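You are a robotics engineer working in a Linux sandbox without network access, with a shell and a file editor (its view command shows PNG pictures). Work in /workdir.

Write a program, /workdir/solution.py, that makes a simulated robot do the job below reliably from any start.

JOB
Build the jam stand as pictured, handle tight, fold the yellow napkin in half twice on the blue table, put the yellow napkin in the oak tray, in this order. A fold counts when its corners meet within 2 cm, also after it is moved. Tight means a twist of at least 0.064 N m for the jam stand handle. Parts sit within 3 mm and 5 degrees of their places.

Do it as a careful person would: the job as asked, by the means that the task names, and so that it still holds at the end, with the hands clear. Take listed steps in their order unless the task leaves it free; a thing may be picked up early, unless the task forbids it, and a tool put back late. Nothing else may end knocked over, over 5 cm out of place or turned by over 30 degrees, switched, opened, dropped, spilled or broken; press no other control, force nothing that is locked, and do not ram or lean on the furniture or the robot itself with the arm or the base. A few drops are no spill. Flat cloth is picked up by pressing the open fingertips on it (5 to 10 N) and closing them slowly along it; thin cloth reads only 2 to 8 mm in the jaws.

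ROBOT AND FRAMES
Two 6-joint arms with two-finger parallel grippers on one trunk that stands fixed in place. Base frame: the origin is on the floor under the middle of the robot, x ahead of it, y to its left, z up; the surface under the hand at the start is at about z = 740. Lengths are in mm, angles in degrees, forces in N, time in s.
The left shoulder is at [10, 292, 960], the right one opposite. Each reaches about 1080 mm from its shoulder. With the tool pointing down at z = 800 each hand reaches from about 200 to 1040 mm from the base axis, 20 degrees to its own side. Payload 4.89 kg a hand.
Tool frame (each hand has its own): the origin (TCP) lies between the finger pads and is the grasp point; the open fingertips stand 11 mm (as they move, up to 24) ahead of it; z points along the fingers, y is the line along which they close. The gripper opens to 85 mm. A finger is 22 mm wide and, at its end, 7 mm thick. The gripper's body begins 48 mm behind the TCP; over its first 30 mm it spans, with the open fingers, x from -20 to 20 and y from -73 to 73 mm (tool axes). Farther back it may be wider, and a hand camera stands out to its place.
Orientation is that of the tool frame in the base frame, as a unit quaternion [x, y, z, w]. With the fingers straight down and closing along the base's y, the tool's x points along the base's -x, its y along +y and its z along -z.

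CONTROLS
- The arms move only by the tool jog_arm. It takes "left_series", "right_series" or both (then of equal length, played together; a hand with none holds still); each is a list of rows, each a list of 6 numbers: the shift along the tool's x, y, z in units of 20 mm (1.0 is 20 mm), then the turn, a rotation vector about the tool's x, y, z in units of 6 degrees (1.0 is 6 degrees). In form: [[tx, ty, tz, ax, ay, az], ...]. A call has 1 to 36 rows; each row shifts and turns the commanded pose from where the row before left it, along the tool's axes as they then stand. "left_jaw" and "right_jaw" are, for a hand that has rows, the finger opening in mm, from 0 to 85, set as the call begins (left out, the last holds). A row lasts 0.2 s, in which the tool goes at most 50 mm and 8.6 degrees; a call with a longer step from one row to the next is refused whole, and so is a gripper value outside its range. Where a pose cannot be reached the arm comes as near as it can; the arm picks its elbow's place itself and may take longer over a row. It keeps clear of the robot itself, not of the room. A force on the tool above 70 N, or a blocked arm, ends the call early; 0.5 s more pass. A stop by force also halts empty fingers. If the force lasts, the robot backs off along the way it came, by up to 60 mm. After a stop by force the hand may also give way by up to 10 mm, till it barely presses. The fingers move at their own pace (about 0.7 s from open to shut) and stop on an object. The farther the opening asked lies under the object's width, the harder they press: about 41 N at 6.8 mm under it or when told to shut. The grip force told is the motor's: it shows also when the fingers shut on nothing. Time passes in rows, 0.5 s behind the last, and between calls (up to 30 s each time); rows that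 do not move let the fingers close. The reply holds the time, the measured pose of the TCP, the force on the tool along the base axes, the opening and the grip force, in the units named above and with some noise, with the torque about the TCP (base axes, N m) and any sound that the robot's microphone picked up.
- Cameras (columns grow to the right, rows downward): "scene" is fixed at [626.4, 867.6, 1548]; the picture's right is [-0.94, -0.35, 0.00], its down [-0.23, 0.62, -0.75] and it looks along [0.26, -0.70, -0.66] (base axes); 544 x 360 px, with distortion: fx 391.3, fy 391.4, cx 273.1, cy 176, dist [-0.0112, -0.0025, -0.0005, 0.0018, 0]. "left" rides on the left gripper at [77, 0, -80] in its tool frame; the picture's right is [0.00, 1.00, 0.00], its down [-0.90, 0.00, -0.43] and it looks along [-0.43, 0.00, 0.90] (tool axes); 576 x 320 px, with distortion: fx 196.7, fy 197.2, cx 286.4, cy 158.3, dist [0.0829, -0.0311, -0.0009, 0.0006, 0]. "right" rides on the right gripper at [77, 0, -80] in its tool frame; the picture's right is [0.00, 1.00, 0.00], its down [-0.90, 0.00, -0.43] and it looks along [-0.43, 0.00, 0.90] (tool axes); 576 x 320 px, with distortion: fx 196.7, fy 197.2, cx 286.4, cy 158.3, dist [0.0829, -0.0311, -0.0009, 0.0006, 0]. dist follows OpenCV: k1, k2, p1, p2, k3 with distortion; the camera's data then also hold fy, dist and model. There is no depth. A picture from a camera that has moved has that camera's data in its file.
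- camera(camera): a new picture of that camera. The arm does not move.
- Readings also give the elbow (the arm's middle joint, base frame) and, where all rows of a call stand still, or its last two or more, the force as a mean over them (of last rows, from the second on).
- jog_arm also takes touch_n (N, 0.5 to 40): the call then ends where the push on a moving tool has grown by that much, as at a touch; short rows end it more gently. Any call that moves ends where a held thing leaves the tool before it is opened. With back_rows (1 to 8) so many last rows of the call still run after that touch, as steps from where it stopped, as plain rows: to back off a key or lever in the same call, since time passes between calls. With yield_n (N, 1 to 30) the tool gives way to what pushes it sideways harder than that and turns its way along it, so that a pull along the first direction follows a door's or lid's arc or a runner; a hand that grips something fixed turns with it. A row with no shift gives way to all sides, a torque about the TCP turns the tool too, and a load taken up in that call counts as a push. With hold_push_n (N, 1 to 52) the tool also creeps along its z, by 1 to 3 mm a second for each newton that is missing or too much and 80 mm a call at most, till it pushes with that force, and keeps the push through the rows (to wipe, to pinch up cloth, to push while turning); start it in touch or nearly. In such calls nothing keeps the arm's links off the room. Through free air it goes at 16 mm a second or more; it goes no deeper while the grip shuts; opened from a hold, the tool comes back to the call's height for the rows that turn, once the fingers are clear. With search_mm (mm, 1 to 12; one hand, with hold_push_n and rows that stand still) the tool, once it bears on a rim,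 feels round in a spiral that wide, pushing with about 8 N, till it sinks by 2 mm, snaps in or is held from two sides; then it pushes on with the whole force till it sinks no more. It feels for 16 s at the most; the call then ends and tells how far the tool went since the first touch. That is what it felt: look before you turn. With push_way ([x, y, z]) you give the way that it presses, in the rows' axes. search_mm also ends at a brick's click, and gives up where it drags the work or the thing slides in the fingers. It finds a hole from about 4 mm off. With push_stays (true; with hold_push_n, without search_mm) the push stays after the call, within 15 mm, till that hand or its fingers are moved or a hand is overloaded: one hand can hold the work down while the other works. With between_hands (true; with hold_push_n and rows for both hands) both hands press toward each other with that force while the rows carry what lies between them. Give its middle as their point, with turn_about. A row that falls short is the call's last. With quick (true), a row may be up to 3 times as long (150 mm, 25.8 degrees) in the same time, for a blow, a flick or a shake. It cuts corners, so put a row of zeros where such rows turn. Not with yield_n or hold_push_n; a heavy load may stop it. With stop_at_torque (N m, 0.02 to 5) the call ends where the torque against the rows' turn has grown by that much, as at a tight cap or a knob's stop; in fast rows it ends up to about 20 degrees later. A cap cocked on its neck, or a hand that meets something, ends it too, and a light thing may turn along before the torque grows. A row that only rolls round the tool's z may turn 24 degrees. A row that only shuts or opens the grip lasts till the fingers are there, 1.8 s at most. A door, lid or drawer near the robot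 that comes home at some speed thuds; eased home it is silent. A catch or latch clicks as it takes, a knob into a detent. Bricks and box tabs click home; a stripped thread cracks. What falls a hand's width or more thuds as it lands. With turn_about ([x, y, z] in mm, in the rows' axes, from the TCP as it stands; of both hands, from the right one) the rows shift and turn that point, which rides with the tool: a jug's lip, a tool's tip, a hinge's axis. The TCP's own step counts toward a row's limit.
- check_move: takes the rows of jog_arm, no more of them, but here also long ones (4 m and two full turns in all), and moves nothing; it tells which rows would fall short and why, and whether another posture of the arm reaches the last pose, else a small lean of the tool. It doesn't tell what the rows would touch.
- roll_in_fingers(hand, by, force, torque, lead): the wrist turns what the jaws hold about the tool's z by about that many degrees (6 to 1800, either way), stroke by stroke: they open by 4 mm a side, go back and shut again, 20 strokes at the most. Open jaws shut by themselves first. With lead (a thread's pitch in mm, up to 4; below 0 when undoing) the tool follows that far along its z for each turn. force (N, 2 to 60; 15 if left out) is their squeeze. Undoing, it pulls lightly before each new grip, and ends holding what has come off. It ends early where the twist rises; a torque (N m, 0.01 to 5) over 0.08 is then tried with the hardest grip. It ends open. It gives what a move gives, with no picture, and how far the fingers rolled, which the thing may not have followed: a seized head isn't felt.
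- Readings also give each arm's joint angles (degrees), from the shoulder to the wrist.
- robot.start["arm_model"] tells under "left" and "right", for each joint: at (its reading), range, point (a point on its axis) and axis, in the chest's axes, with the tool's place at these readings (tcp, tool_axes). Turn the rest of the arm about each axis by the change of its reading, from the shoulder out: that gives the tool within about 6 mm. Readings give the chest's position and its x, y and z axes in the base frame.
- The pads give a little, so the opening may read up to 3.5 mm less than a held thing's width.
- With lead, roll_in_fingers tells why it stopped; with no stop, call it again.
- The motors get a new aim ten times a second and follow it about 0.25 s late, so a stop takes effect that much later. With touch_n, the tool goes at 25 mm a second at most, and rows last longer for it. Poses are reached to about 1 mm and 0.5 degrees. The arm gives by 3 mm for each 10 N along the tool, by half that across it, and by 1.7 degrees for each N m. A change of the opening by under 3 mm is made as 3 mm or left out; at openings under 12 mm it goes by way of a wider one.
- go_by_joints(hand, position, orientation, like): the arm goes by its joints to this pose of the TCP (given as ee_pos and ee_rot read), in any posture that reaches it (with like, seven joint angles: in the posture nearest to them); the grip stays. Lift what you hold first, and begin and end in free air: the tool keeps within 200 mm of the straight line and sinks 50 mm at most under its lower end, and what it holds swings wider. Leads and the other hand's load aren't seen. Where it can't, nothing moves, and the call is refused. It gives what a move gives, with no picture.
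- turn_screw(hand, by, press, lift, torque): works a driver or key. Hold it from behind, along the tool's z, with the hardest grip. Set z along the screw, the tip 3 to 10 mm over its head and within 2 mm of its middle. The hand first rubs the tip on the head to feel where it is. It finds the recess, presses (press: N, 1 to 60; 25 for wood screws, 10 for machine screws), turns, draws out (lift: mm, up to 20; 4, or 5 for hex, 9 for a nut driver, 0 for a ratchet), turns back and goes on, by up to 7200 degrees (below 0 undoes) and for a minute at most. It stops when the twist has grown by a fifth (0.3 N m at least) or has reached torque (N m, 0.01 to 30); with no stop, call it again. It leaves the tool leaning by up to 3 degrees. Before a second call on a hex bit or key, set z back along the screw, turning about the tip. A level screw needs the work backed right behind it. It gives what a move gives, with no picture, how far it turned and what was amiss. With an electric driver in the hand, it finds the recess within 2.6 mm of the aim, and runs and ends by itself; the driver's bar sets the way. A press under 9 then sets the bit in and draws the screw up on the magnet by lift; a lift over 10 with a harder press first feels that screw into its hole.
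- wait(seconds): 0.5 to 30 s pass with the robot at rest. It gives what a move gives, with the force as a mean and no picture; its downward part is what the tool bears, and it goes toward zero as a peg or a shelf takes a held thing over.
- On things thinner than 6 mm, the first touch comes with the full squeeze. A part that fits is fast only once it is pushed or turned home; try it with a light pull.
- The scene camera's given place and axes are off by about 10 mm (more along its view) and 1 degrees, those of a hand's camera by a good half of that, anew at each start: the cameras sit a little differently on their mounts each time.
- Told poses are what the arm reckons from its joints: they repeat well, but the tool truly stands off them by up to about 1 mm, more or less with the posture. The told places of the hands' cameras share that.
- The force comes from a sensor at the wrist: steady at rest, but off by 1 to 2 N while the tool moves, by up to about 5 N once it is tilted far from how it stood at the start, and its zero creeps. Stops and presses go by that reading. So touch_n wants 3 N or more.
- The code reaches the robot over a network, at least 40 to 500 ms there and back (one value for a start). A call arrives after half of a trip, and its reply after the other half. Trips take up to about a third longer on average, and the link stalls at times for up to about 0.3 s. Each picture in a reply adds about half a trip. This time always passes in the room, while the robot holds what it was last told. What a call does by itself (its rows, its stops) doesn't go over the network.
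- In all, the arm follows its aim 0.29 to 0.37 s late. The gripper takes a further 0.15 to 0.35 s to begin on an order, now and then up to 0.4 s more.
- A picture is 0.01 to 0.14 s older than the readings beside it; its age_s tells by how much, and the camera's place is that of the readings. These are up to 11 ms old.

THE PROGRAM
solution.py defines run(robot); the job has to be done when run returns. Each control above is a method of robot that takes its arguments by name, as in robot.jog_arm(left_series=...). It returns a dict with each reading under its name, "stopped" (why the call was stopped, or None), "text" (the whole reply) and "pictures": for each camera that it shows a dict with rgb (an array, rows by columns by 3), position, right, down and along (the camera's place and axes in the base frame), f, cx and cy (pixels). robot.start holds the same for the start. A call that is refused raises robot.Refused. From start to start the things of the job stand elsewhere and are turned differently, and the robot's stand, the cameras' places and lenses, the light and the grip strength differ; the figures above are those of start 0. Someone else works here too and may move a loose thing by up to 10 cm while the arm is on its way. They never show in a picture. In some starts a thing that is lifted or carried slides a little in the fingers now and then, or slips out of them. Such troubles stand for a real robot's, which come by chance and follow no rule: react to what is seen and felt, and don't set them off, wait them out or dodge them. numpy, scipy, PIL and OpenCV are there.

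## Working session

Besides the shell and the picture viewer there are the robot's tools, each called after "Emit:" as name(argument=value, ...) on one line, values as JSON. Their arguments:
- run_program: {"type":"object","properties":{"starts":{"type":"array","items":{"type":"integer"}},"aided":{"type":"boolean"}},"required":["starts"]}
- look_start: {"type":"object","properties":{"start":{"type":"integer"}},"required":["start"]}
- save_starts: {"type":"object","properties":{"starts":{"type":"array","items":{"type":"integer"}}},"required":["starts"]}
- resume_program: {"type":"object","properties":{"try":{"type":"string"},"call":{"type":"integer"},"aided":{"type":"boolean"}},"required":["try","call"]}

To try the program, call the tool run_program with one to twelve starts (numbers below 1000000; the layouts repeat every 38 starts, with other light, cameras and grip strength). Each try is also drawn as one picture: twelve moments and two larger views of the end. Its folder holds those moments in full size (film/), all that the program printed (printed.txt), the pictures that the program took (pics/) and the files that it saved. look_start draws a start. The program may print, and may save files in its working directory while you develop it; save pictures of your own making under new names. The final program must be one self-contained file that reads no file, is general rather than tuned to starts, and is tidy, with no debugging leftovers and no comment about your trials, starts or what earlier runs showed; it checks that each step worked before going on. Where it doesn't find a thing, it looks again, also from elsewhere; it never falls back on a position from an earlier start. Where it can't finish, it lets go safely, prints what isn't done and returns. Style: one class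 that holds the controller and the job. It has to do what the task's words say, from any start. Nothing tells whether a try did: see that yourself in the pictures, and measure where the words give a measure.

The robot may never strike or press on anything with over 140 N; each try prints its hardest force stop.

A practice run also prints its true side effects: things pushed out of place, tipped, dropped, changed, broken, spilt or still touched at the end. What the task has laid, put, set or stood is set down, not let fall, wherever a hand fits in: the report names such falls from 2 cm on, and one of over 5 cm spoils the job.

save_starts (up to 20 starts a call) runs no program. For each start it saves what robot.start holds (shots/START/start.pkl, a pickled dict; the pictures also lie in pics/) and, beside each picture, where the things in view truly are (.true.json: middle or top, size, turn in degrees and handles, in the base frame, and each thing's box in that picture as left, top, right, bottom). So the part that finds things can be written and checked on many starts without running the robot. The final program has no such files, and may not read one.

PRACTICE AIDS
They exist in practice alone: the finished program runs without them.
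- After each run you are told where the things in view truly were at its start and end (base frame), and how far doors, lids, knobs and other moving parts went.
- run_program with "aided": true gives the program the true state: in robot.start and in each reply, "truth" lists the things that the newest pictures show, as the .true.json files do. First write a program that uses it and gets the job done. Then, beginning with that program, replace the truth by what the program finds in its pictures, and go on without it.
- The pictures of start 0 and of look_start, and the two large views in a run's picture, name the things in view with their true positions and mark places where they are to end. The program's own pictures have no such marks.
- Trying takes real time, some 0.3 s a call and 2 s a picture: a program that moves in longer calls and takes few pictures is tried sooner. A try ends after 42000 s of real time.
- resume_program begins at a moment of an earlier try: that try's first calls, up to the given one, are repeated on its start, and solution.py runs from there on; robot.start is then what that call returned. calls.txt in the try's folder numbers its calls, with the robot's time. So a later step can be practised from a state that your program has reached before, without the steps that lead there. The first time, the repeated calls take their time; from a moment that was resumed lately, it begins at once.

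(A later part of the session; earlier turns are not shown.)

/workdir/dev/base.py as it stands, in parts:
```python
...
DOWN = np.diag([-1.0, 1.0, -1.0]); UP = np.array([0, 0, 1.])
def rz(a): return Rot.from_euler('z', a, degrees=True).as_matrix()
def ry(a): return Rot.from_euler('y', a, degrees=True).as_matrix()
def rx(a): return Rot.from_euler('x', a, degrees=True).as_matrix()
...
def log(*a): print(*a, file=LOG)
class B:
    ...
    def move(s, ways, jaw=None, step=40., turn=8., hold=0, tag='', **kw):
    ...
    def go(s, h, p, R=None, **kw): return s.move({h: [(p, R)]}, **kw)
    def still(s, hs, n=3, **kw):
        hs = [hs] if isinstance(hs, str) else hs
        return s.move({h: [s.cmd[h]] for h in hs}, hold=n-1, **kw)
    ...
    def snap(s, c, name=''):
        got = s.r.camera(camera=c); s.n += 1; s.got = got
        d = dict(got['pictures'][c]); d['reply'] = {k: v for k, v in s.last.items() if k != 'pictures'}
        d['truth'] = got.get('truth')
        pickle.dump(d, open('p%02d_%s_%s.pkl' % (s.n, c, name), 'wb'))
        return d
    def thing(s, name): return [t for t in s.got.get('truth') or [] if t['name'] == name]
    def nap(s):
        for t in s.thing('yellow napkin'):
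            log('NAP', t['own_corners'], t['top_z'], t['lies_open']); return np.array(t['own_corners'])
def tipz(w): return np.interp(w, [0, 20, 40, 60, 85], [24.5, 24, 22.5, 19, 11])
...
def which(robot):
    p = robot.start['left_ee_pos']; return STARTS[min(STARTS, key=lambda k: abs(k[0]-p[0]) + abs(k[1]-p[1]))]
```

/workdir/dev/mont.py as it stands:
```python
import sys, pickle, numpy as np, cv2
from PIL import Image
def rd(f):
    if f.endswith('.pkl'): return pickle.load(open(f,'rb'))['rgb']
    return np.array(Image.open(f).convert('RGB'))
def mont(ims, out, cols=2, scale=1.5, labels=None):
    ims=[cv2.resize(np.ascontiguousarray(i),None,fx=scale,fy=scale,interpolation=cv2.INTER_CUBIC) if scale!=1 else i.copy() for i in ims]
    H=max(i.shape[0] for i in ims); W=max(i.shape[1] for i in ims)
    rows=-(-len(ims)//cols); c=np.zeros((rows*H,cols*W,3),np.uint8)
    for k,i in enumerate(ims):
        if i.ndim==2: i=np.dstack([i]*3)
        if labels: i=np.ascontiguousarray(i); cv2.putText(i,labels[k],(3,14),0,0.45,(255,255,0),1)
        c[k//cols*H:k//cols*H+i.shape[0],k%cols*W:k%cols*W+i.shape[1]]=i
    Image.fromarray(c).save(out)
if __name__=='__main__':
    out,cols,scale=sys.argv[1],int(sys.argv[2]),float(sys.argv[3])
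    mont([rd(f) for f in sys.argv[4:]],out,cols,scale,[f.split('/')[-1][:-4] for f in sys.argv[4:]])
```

View /workdir/view/a.png

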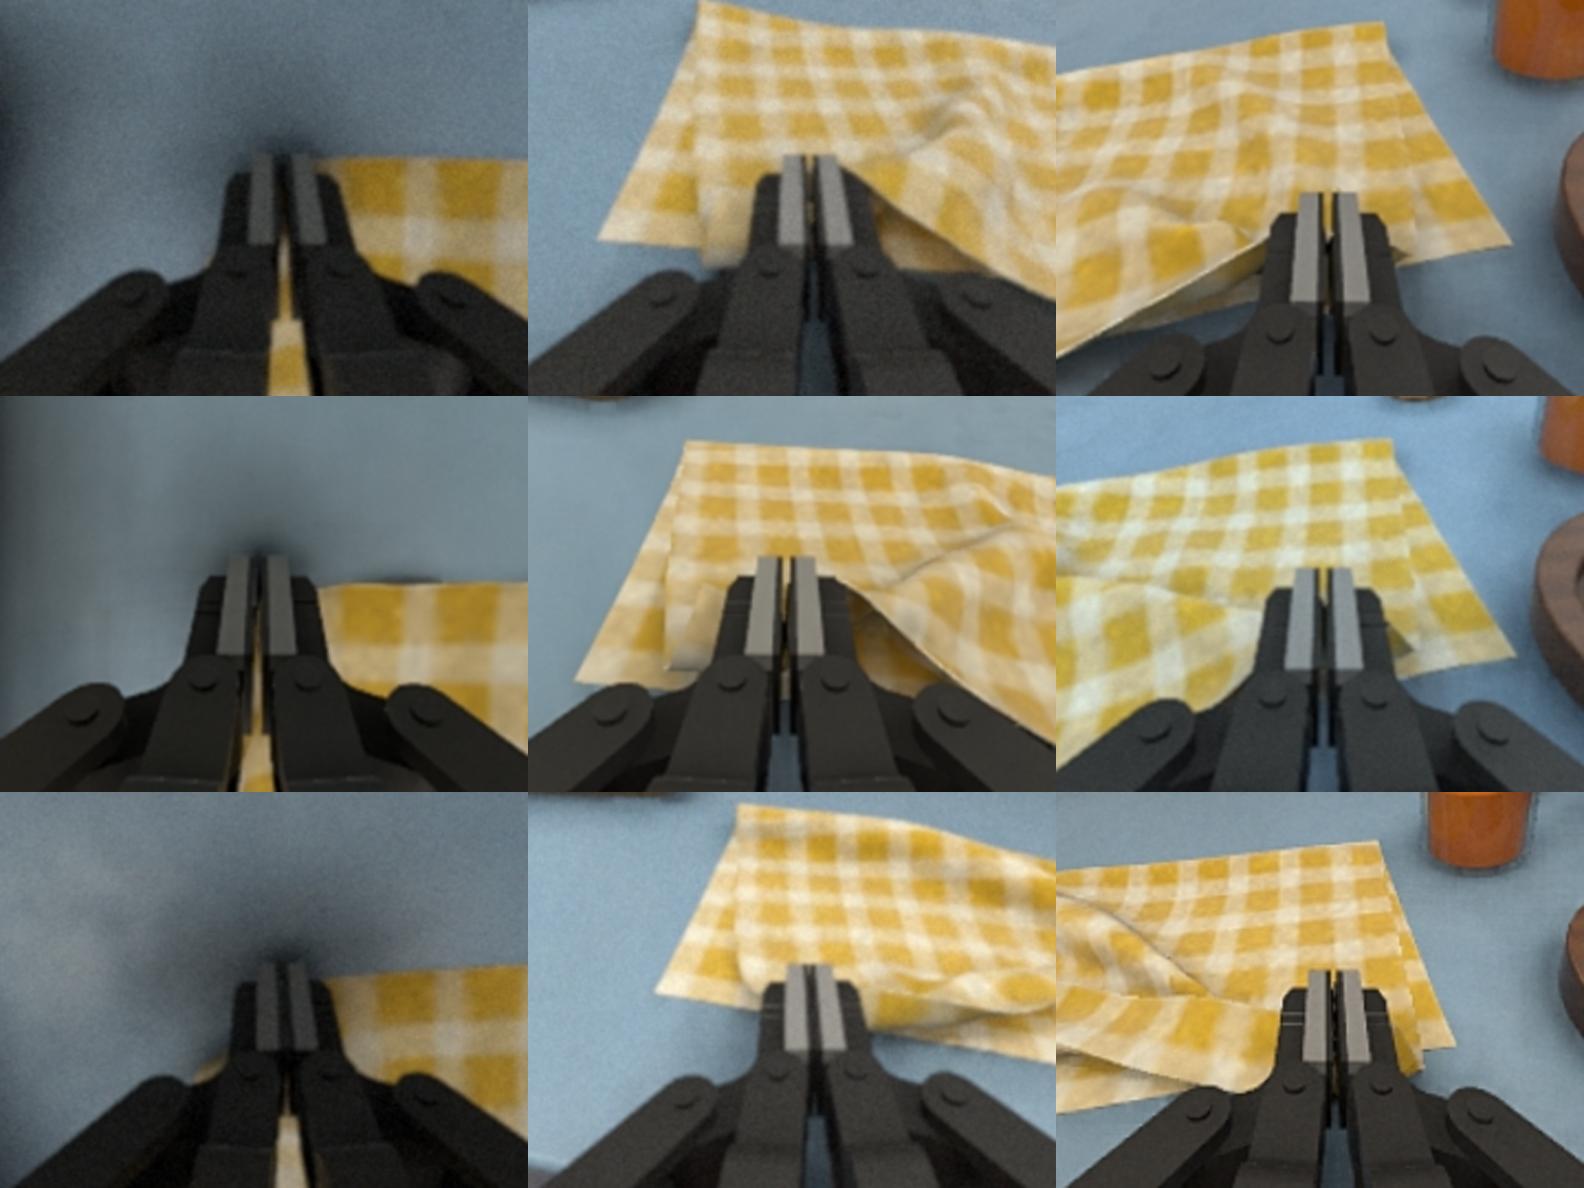

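```bash
cd /workdir
cat > dev/e5.py <<'E'
def run(robot):
    b = B(robot); HS = ['left', 'right']; SG = {'left': 1, 'right': -1}
    var = which(robot)
    A, Bc, C, D = b.nap().astype(float)
    ex = (D-A+C-Bc); ex /= np.linalg.norm(ex); ey = np.cross(UP, ex); yaw = np.degrees(np.arctan2(ex[1], ex[0]))
    W1, t1, two, W2, F2, t2, mode = [(40, 45, 0, 40, 7, 45, 'drag'), (40, 0, 0, 60, 10, 0, 'lift'), (30, 45, 1, 40, 7, 0, 'drag'), (50, 45, 1, 60, 10, 0, 'lift'),
          (40, 45, 1, 50, 7, 0, 'drag'), (40, 25, 1, 40, 10, 0, 'lift')][var]
    log('VAR', var, W1, t1, two, W2, F2, t2, mode)
    def tcp(pt, R, w): return pt - R @ np.array([-11*np.clip(R[2, 0]*6, -1, 1), 0, tipz(w)]), R
    def pinch(P, R, W, F):
        hs = list(P)
        b.move({h: [tcp(P[h] + 110*UP, R[h], W), tcp(P[h] + 14*UP, R[h], W)] for h in hs}, jaw=W)
        for h in hs: b.move({h: [tcp(P[h] - 6*UP, R[h], W)]}, step=3, touch_n=4, tag='touch')
        b.still(hs, 2, hold_push_n=F, tag='press')
        b.still(hs, 4, jaw=0, hold_push_n=F, tag='pinch')
    # fold 1
    mid = (A+Bc+C+D)/4; half = np.linalg.norm(A+D-Bc-C)/4 - 16; L = np.linalg.norm(D+C-A-Bc)/4
    R0 = {h: rz(SG[h]*90) @ DOWN for h in HS}
    b.move({h: [(np.array([780, SG[h]*250, 950]), R0[h])] for h in HS})
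    pinch({h: mid + SG[h]*half*ey for h in HS}, {h: rz(yaw) @ R0[h] for h in HS}, W1, 7)
    b.snap('left', 'shut'); b.nap()
    def at(h, c, z, a, t): return tcp(np.r_[c[:2], 741 + z] + SG[h]*half*rz(a)[:, 1], rz(a) @ ry(-t) @ R0[h], 0)
    def path(pts, **kw): b.move({h: [at(h, *x) for x in pts] for h in HS}, **kw)
    path([(mid, 20, yaw, 0), (mid, L + 15, yaw, 0), ([885, 25], L + 15, 0, 0)], step=20, hold=3)
    b.snap('scene', 'hang'); b.nap()
    path([([835, 25], L - 25, 0, t1*.2), ([730, 25], 50, 0, t1*.8), ([675, 25], 12, 0, t1)], step=20)
    b.still(HS, 3, jaw=25)
    b.move({h: [(b.cmd[h][0] - 25*b.cmd[h][1][:, 2] + 10*UP, None), (b.cmd[h][0] + 170*UP, None)] for h in HS}, step=25)
    b.move({'left': [([730, 25, 900], DOWN)], 'right': [([600, -300, 1000], DOWN)]}, jaw=85)
    b.snap('left', 'end1'); A, Bc, C, D = b.nap().astype(float)
    # fold 2
    far = (A+Bc+C+D)/4; far[2] = 742; ey = (A+D-Bc-C)*[1, 1, 0]; L2 = np.linalg.norm(ey)/4; ey /= 4*L2; ex = np.cross(ey, UP); yaw = np.degrees(np.arctan2(ex[1], ex[0]))
    wid = far[0] - 672
    if two:
        off = {'left': -16, 'right': -wid + 18}; R0 = {'left': rz(180) @ DOWN, 'right': ry(-25) @ DOWN}
        b.move({'left': [([780, 150, 920], rz(-100) @ DOWN), (far + [-16, 0, 150], R0['left'])]})
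    else:
        off = {'left': -wid/2}; R0 = {'left': DOWN}
    hs = list(off)
    pinch({h: far + off[h]*ex for h in hs}, {h: rz(yaw) @ R0[h] for h in hs}, W2, F2)
    b.snap('left', 'shut2'); b.nap()
    def at(h, y, z, t): return tcp(np.r_[far[:2], 742 + z] + off[h]*ex + y*ey, rz(yaw) @ rx(-t) @ R0[h], 0)
    def path(pts, **kw): b.move({h: [at(h, *x) for x in pts] for h in hs}, **kw)
    path([(0, 20, 0), (0, L2 + 15, 0), (-75, L2 + 15, 0)], step=20, hold=3)
    b.snap('scene', 'hang2'); b.nap()
    path([(-25, L2 - 25, t2*.2), (80, 50, t2*.8), (130, 12, t2)], step=20)
    b.still(hs, 3, jaw=25)
    b.move({h: [(b.cmd[h][0] - 25*b.cmd[h][1][:, 2] + 10*UP, None), (b.cmd[h][0] + 150*UP, None)] for h in hs}, step=25)
    b.go('right', [600, -300, 1000], DOWN)
    b.move({'left': [([740, 80, 900], rz(-100*two) @ DOWN), ([740, 70, 870], DOWN)]}, jaw=85)
    b.snap('left', 'end2'); b.nap()
    # tray
    tray = b.thing('napkin tray')[0]; tc = np.array(tray['top']); ta = (tray['yaw'] + 45) % 90 - 45
    P = far - wid/2*ex + 105*ey
    pinch({'left': P}, {'left': rz(yaw) @ DOWN}, 50, 9)
    b.snap('left', 'shut3'); b.nap()
    R = rz(ta) @ DOWN; d = rz(ta)[:, 1]
    if mode == 'drag': way = [tcp(P + 20*UP, rz(yaw) @ DOWN, 0), tcp(P + 70*UP + 20*ey, rz(yaw) @ DOWN, 0), tcp(tc - 100*d + 70*UP, R, 0)]; way2 = [tcp(tc + 50*d + 60*UP, R, 0), tcp(tc + 85*d + 10*UP, R, 0)]
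    else: way = [tcp(P + 20*UP, rz(yaw) @ DOWN, 0), tcp(P + 215*UP - 100*ey, rz(yaw) @ DOWN, 0), tcp(tc - 90*d + 215*UP, R, 0)]; way2 = [tcp(tc - 90*d + 170*UP, R, 0), tcp(tc - 50*d + 140*UP, R, 0), tcp(tc + 45*d + 45*UP, R, 0), tcp(tc + 85*d + 10*UP, R, 0)]
    b.move({'left': way}, step=20); b.snap('scene', 'hang3'); b.nap()
    b.move({'left': way2}, step=20)
    b.still('left', 3, jaw=30)
    b.move({'left': [(b.cmd['left'][0] + 100*UP, None), (tc + [-20, 0, 150], DOWN)]}, jaw=30)
    b.still('left', 3, jaw=85)
    b.snap('left', 'end3'); b.nap()
E
cat dev/base.py dev/e5.py > solution.py
```

```text
(no output)
```

Emit:
run_program(starts=[0,1,2,3,4,5], aided=true)

```text
start 0: the program ran to its end; ended at 82 s after 39 calls; force stops 0; side effects: none; picture: runs/008_start0/film.png
truly, at the start (base frame, mm): jam stand base middle [686.0, -294.0, 755.0], turned -94.0 degrees; marmalade pot middle [827.0, -198.0, 770.0], turned -97.0 degrees; jam pot lid middle [920.0, -272.0, 754.0], turned -82.0 degrees; raspberry jam pot middle [796.0, -308.0, 770.0], turned -99.0 degrees; jam pot lid middle [918.0, -349.0, 754.0], turned -91.0 degrees; jam spoon middle [822.0, -463.0, 804.0], turned -94.0 degrees; jam spoon middle [874.0, -467.0, 804.0], turned -94.0 degrees; jam stand handle middle [1033.0, -222.0, 751.0], turned -166.0 degrees; yellow napkin middle [835.0, 25.0, 741.0], its own corners [[637.0, 177.0, 741.0], [679.0, -172.0, 741.0], [1034.0, -129.0, 741.0], [991.0, 221.0, 741.0]], 99% lying open; blue table top [960.0, 20.0, 740.0], turned -90.0 degrees; napkin tray top [903.0, 428.0, 745.0], turned -87.0 degrees; spoon block middle [848.0, -465.0, 751.0], turned -94.0 degrees
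truly, at the end (base frame, mm): jam stand base middle [686.0, -294.0, 755.0], turned -94.0 degrees; marmalade pot middle [827.0, -198.0, 770.0], turned -97.0 degrees; jam pot lid middle [920.0, -272.0, 754.0], turned -82.0 degrees; raspberry jam pot middle [796.0, -308.0, 770.0], turned -99.0 degrees; jam pot lid middle [918.0, -349.0, 754.0], turned -91.0 degrees; jam spoon middle [822.0, -463.0, 804.0], turned -94.0 degrees; jam spoon middle [874.0, -467.0, 804.0], turned -94.0 degrees; jam stand handle middle [1033.0, -222.0, 751.0], turned -166.0 degrees; yellow napkin middle [895.0, 432.0, 753.0], its own corners [[794.0, 285.0, 786.0], [942.0, 306.0, 775.0], [1014.0, 447.0, 747.0], [1005.0, 420.0, 747.0]], 34% lying open; blue table top [960.0, 20.0, 740.0], turned -90.0 degrees; napkin tray top [903.0, 428.0, 745.0], turned -87.0 degrees; oak tray middle [903.0, 428.0, 757.0], turned -87.0 degrees; leaflet middle [1162.0, 207.0, 873.0], turned -92.0 degrees; toast rack middle [1210.0, 520.0, 800.0], turned -78.0 degrees; spoon block middle [848.0, -465.0, 751.0], turned -94.0 degrees

start 1: the program ran to its end; ended at 92 s after 39 calls; force stops 0; side effects: none; picture: runs/008_start1/film.png
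truly, at the start (base frame, mm): jam stand base middle [704.0, -285.0, 755.0], turned -93.0 degrees; marmalade pot middle [822.0, -205.0, 770.0], turned -96.0 degrees; jam pot lid middle [928.0, -221.0, 754.0], turned -99.0 degrees; raspberry jam pot middle [800.0, -281.0, 770.0], turned -88.0 degrees; jam pot lid middle [888.0, -361.0, 754.0], turned -81.0 degrees; jam spoon middle [851.0, -464.0, 804.0], turned -98.0 degrees; jam spoon middle [903.0, -471.0, 804.0], turned -98.0 degrees; jam stand handle middle [1040.0, -272.0, 751.0], turned -144.0 degrees; yellow napkin middle [835.0, 25.0, 741.0], its own corners [[637.0, 177.0, 741.0], [679.0, -172.0, 741.0], [1034.0, -129.0, 741.0], [991.0, 221.0, 741.0]], 99% lying open; blue table top [960.0, 20.0, 740.0], turned -90.0 degrees; napkin tray top [812.0, 425.0, 745.0], turned -91.0 degrees
truly, at the end (base frame, mm): jam stand base middle [704.0, -285.0, 755.0], turned -93.0 degrees; marmalade pot middle [822.0, -205.0, 770.0], turned -96.0 degrees; jam pot lid middle [928.0, -221.0, 754.0], turned -99.0 degrees; raspberry jam pot middle [800.0, -281.0, 770.0], turned -88.0 degrees; jam pot lid middle [888.0, -361.0, 754.0], turned -81.0 degrees; jam spoon middle [851.0, -464.0, 804.0], turned -98.0 degrees; jam spoon middle [903.0, -471.0, 804.0], turned -98.0 degrees; jam stand handle middle [1040.0, -272.0, 751.0], turned -144.0 degrees; yellow napkin middle [811.0, 432.0, 752.0], its own corners [[882.0, 302.0, 763.0], [886.0, 411.0, 749.0], [905.0, 418.0, 746.0], [886.0, 312.0, 746.0]], 30% lying open; blue table top [960.0, 20.0, 740.0], turned -90.0 degrees; napkin tray top [812.0, 425.0, 745.0], turned -91.0 degrees; oak tray middle [812.0, 425.0, 757.0], turned -91.0 degrees; spoon block middle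 [877.0, -468.0, 751.0], turned -98.0 degrees; toast rack middle [1210.0, 520.0, 800.0], turned -78.0 degrees

start 2: the program ran to its end; ended at 105 s after 41 calls; force stops 0; side effects: none; picture: runs/008_start2/film.png
truly, at the start (base frame, mm): jam stand base middle [679.0, -274.0, 755.0], turned -85.0 degrees; marmalade pot middle [789.0, -224.0, 770.0], turned -117.0 degrees; jam pot lid middle [887.0, -236.0, 754.0], turned -77.0 degrees; raspberry jam pot middle [793.0, -317.0, 770.0], turned -100.0 degrees; jam pot lid middle [891.0, -385.0, 754.0], turned -96.0 degrees; jam spoon middle [757.0, -424.0, 804.0], turned -90.0 degrees; jam spoon middle [809.0, -424.0, 804.0], turned -90.0 degrees; jam stand handle middle [1080.0, -227.0, 751.0], turned -142.0 degrees; yellow napkin middle [835.0, 25.0, 741.0], its own corners [[637.0, 177.0, 741.0], [679.0, -172.0, 741.0], [1034.0, -129.0, 741.0], [991.0, 221.0, 741.0]], 99% lying open; blue table top [960.0, 20.0, 740.0], turned -90.0 degrees; napkin tray top [921.0, 396.0, 745.0], turned -102.0 degrees; oak tray middle [921.0, 396.0, 757.0], turned -102.0 degrees; spoon block middle [783.0, -424.0, 751.0], turned -90.0 degrees
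truly, at the end (base frame, mm): jam stand base middle [679.0, -274.0, 755.0], turned -85.0 degrees; marmalade pot middle [789.0, -224.0, 770.0], turned -117.0 degrees; jam pot lid middle [887.0, -236.0, 754.0], turned -77.0 degrees; raspberry jam pot middle [793.0, -317.0, 770.0], turned -100.0 degrees; jam pot lid middle [891.0, -385.0, 754.0], turned -96.0 degrees; jam spoon middle [757.0, -424.0, 804.0], turned -90.0 degrees; jam spoon middle [809.0, -424.0, 804.0], turned -90.0 degrees; jam stand handle middle [1080.0, -227.0, 751.0], turned -142.0 degrees; yellow napkin middle [904.0, 411.0, 754.0], its own corners [[879.0, 279.0, 771.0], [831.0, 284.0, 785.0], [1024.0, 362.0, 746.0], [999.0, 368.0, 746.0]], 30% lying open; blue table top [960.0, 20.0, 740.0], turned -90.0 degrees; napkin tray top [921.0, 396.0, 745.0], turned -102.0 degrees; oak tray middle [921.0, 396.0, 757.0], turned -102.0 degrees; spoon block middle [783.0, -424.0, 751.0], turned -90.0 degrees; toast rack middle [1210.0, 520.0, 800.0], turned -78.0 degrees; leaflet middle [1196.0, 99.0, 873.0], turned -91.0 degrees

start 3: the program ran to its end; ended at 99 s after 41 calls; force stops 0; side effects: none; picture: runs/008_start3/film.png
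truly, at the start (base frame, mm): jam stand base middle [684.0, -273.0, 755.0], turned -89.0 degrees; marmalade pot middle [793.0, -251.0, 770.0], turned -86.0 degrees; jam pot lid middle [913.0, -189.0, 754.0], turned -73.0 degrees; raspberry jam pot middle [804.0, -328.0, 770.0], turned -84.0 degrees; jam pot lid middle [835.0, -411.0, 754.0], turned -102.0 degrees; jam spoon middle [703.0, -433.0, 804.0], turned -91.0 degrees; jam spoon middle [755.0, -433.0, 804.0], turned -91.0 degrees; jam stand handle middle [1019.0, -276.0, 751.0], turned 164.0 degrees; yellow napkin middle [835.0, 25.0, 741.0], its own corners [[637.0, 177.0, 741.0], [679.0, -172.0, 741.0], [1034.0, -129.0, 741.0], [991.0, 221.0, 741.0]], 99% lying open; blue table top [960.0, 20.0, 740.0], turned -90.0 degrees; napkin tray top [939.0, 374.0, 745.0], turned -91.0 degrees; spoon block middle [729.0, -433.0, 751.0], turned -91.0 degrees; oak tray middle [939.0, 374.0, 757.0], turned -91.0 degrees
truly, at the end (base frame, mm): jam stand base middle [684.0, -273.0, 755.0], turned -89.0 degrees; marmalade pot middle [793.0, -251.0, 770.0], turned -86.0 degrees; jam pot lid middle [913.0, -189.0, 754.0], turned -73.0 degrees; raspberry jam pot middle [804.0, -328.0, 770.0], turned -84.0 degrees; jam pot lid middle [835.0, -411.0, 754.0], turned -102.0 degrees; jam spoon middle [703.0, -433.0, 804.0], turned -91.0 degrees; jam spoon middle [755.0, -433.0, 804.0], turned -91.0 degrees; jam stand handle middle [1019.0, -276.0, 751.0], turned 164.0 degrees; yellow napkin middle [934.0, 386.0, 752.0], its own corners [[1016.0, 268.0, 747.0], [971.0, 322.0, 747.0], [1005.0, 353.0, 748.0], [1019.0, 259.0, 746.0]], 31% lying open; blue table top [960.0, 20.0, 740.0], turned -90.0 degrees; napkin tray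 top [939.0, 374.0, 745.0], turned -91.0 degrees; oak tray middle [939.0, 374.0, 757.0], turned -91.0 degrees; spoon block middle [729.0, -433.0, 751.0], turned -91.0 degrees; toast rack middle [1210.0, 520.0, 800.0], turned -78.0 degrees; leaflet middle [1202.0, 169.0, 873.0], turned -91.0 degrees

start 4: the program ran to its end; ended at 102 s after 41 calls; force stops 0; side effects: none; picture: runs/008_start4/film.png
truly, at the start (base frame, mm): jam stand base middle [682.0, -297.0, 755.0], turned -92.0 degrees; marmalade pot middle [806.0, -239.0, 770.0], turned -96.0 degrees; jam pot lid middle [882.0, -289.0, 754.0], turned -87.0 degrees; raspberry jam pot middle [808.0, -329.0, 770.0], turned -89.0 degrees; jam pot lid middle [963.0, -352.0, 754.0], turned -106.0 degrees; jam spoon middle [852.0, -455.0, 804.0], turned -90.0 degrees; jam spoon middle [904.0, -455.0, 804.0], turned -90.0 degrees; jam stand handle middle [955.0, -234.0, 751.0], turned -169.0 degrees; yellow napkin middle [835.0, 25.0, 741.0], its own corners [[637.0, 177.0, 741.0], [679.0, -172.0, 741.0], [1034.0, -129.0, 741.0], [991.0, 221.0, 741.0]], 99% lying open; blue table top [960.0, 20.0, 740.0], turned -90.0 degrees; napkin tray top [763.0, 411.0, 745.0], turned -86.0 degrees; spoon block middle [878.0, -455.0, 751.0], turned -90.0 degrees; oak tray middle [763.0, 411.0, 757.0], turned -86.0 degrees
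truly, at the end (base frame, mm): jam stand base middle [682.0, -297.0, 755.0], turned -92.0 degrees; marmalade pot middle [806.0, -239.0, 770.0], turned -96.0 degrees; jam pot lid middle [882.0, -289.0, 754.0], turned -87.0 degrees; raspberry jam pot middle [808.0, -329.0, 770.0], turned -89.0 degrees; jam pot lid middle [963.0, -352.0, 754.0], turned -106.0 degrees; jam spoon middle [852.0, -455.0, 804.0], turned -90.0 degrees; jam spoon middle [904.0, -455.0, 804.0], turned -90.0 degrees; jam stand handle middle [955.0, -234.0, 751.0], turned -169.0 degrees; yellow napkin middle [756.0, 422.0, 749.0], its own corners [[820.0, 301.0, 747.0], [846.0, 378.0, 748.0], [879.0, 400.0, 746.0], [821.0, 299.0, 746.0]], 31% lying open; blue table top [960.0, 20.0, 740.0], turned -90.0 degrees; napkin tray top [763.0, 411.0, 745.0], turned -86.0 degrees; oak tray middle [763.0, 411.0, 757.0], turned -86.0 degrees; spoon block middle [878.0, -455.0, 751.0], turned -90.0 degrees

start 5: the program ran to its end; ended at 116 s after 41 calls; force stops 0; side effects: none; picture: runs/008_start5/film.png
truly, at the start (base frame, mm): jam stand base middle [687.0, -299.0, 755.0], turned -86.0 degrees; marmalade pot middle [802.0, -210.0, 770.0], turned -85.0 degrees; jam pot lid middle [884.0, -252.0, 754.0], turned -100.0 degrees; raspberry jam pot middle [806.0, -311.0, 770.0], turned -87.0 degrees; jam pot lid middle [926.0, -402.0, 754.0], turned -114.0 degrees; jam spoon middle [739.0, -436.0, 804.0], turned -93.0 degrees; jam spoon middle [790.0, -438.0, 804.0], turned -93.0 degrees; jam stand handle middle [1002.0, -214.0, 751.0], turned -139.0 degrees; yellow napkin middle [835.0, 25.0, 741.0], its own corners [[637.0, 177.0, 741.0], [679.0, -172.0, 741.0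], [1034.0, -129.0, 741.0], [991.0, 221.0, 741.0]], 99% lying open; blue table top [960.0, 20.0, 740.0], turned -90.0 degrees; napkin tray top [890.0, 406.0, 745.0], turned -66.0 degrees; spoon block middle [765.0, -437.0, 751.0], turned -93.0 degrees
truly, at the end (base frame, mm): jam stand base middle [687.0, -299.0, 755.0], turned -86.0 degrees; marmalade pot middle [802.0, -210.0, 770.0], turned -85.0 degrees; jam pot lid middle [884.0, -252.0, 754.0], turned -100.0 degrees; raspberry jam pot middle [806.0, -311.0, 770.0], turned -87.0 degrees; jam pot lid middle [926.0, -402.0, 754.0], turned -114.0 degrees; jam spoon middle [739.0, -436.0, 804.0], turned -93.0 degrees; jam spoon middle [790.0, -438.0, 804.0], turned -93.0 degrees; jam stand handle middle [1002.0, -214.0, 751.0], turned -139.0 degrees; yellow napkin middle [883.0, 415.0, 749.0], its own corners [[1002.0, 335.0, 750.0], [981.0, 407.0, 747.0], [989.0, 412.0, 747.0], [999.0, 340.0, 746.0]], 30% lying open; blue table top [960.0, 20.0, 740.0], turned -90.0 degrees; napkin tray top [890.0, 406.0, 745.0], turned -66.0 degrees; oak tray middle [890.0, 406.0, 757.0], turned -66.0 degrees; spoon block middle [765.0, -437.0, 751.0], turned -93.0 degrees; toast rack middle [1210.0, 520.0, 800.0], turned -78.0 degrees; leaflet middle [1203.0, 106.0, 873.0], turned -89.0 degrees
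```

```bash
cd /workdir; for d in runs/008_*/; do echo $d; grep 'VAR\|pinch\|stopped in\|reach' $d/log.txt | grep -v touch | sed 's/err.*F \[/F [/; s/T \[.*\] w/w/' | cut -c1-160; grep NAP $d/log.txt | sed -n '4p;7p;10p' | sed 's/\.0//g'; done; python3 dev/mont.py view/a.png 3 0.9 runs/008_*/p*end?.pkl
```

```text
runs/008_start0/
VAR 0 40 45 0 40 7 45 drag
L pinch F [-0.34, 0.12, 7.69] w 1.5 40.3  
R pinch F [-1.17, -0.51, 7.55] w 2.1 41.0  
L pinch F [0.66, -0.07, 7.19] w 1.5 40.2  
L pinch F [0.11, 1.04, 9.23] w 3.9 6.7  
NAP [[827, 195, 741], [812, -162, 741], [838, -157, 741], [835, 201, 741]] 767 0.52
NAP [[659, 88, 741], [735, -133, 753], [845, -8, 741], [842, -1, 741]] 784 0.29
NAP [[794, 285, 786], [942, 306, 775], [1014, 447, 747], [1005, 420, 747]] 791 0.34
runs/008_start1/
VAR 1 40 0 0 60 10 0 lift
L pinch F [0.09, -0.09, 7.07] w 2.0 9.1  
R pinch F [-0.85, -0.26, 7.12] w 2.0 10.4  
L pinch F [-0.09, -1.14, 9.91] w 2.4 9.2  
L pinch F [1.72, 0.83, 8.66] w 4.8 5.1  
NAP [[828, 207, 741], [829, -151, 741], [837, -154, 742], [832, 204, 742]] 758 0.5
NAP [[816, -12, 741], [822, 18, 742], [832, 6, 741], [817, 22, 740]] 770 0.26
NAP [[882, 302, 763], [886, 411, 749], [905, 418, 746], [886, 312, 746]] 774 0.3
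runs/008_start2/
VAR 2 30 45 1 40 7 0 drag
L pinch F [0.05, 1.31, 6.85] w 2.4 4.5  
R pinch F [0.08, 0.46, 7.33] w 2.4 6.8  
L pinch F [-1.05, 0.11, 7.02] w 2.4 7.5  
R pinch F [0.93, -0.51, 7.64] w 2.0 11.2  
L pinch F [-0.23, 0.58, 8.84] w 3.2 10.8  
NAP [[839, 205, 741], [838, -154, 741], [838, -155, 742], [839, 203, 742]] 746 0.5
NAP [[720, 45, 741], [654, -52, 741], [843, -9, 741], [835, 5, 741]] 780 0.32
NAP [[879, 279, 771], [831, 284, 785], [1024, 362, 746], [999, 368, 746]] 785 0.3
runs/008_start3/
VAR 3 50 45 1 60 10 0 lift
L pinch F [-0.92, -0.06, 6.97] w 3.6 5.9  
R pinch F [-0.89, -0.16, 7.09] w 1.9 6.4  
L pinch F [-0.68, 1.6, 10.06] w 4.1 4.6  
R pinch F [1.03, -0.49, 11.69] w 2.9 9.5  
L pinch F [0.13, 1.42, 9.52] w 11.3 40.0  
L  F [-0.3, -0.5, -0.5] w 6.7 23.4  ['left hand out of reach, approached as far as the arm can: row 29 (row 29: joint 3 at its end (1 is at the shoulder); short
NAP [[829, 196, 741], [815, -151, 741], [836, -155, 741], [836, 204, 741]] 764 0.51
NAP [[822, 23, 741], [779, -17, 741], [835, 4, 741], [832, 26, 741]] 770 0.28
NAP [[1016, 268, 747], [971, 322, 747], [1005, 353, 748], [1019, 259, 746]] 776 0.31
runs/008_start4/
VAR 4 40 45 1 50 7 0 drag
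L pinch F [0.31, -0.23, 7.39] w 2.0 33.7  
R pinch F [0.13, 0.3, 7.21] w 2.0 33.7  
L pinch F [-0.92, -2.09, 7.08] w 3.2 8.2  
R pinch F [1.01, 0.03, 7.74] w 2.7 8.7  
L pinch F [0.1, 1.75, 9.04] w 2.7 15.2  
NAP [[829, 193, 741], [811, -162, 741], [838, -158, 741], [836, 200, 741]] 768 0.52
NAP [[800, -6, 741], [827, -14, 743], [861, 3, 741], [804, -3, 741]] 772 0.3
NAP [[820, 301, 747], [846, 378, 748], [879, 400, 746], [821, 299, 746]] 776 0.31
runs/008_start5/
VAR 5 40 25 1 40 10 0 lift
L pinch F [-0.63, 0.43, 6.55] w 2.0 35.9  
R pinch F [-1.12, -0.64, 7.2] w 2.0 35.6  
L pinch F [-0.29, -1.38, 9.87] w 2.4 35.3  
R pinch F [1.04, -2.09, 11.07] w 3.7 15.1  
L pinch F [-0.51, 0.03, 9.19] w 11.6 35.2  
NAP [[833, 206, 741], [832, -152, 741], [837, -156, 742], [838, 203, 742]] 756 0.51
NAP [[830, 3, 741], [835, -7, 741], [843, -9, 741], [840, 28, 741]] 775 0.27
NAP [[1002, 335, 750], [981, 407, 747], [989, 412, 747], [999, 340, 746]] 771 0.3
```

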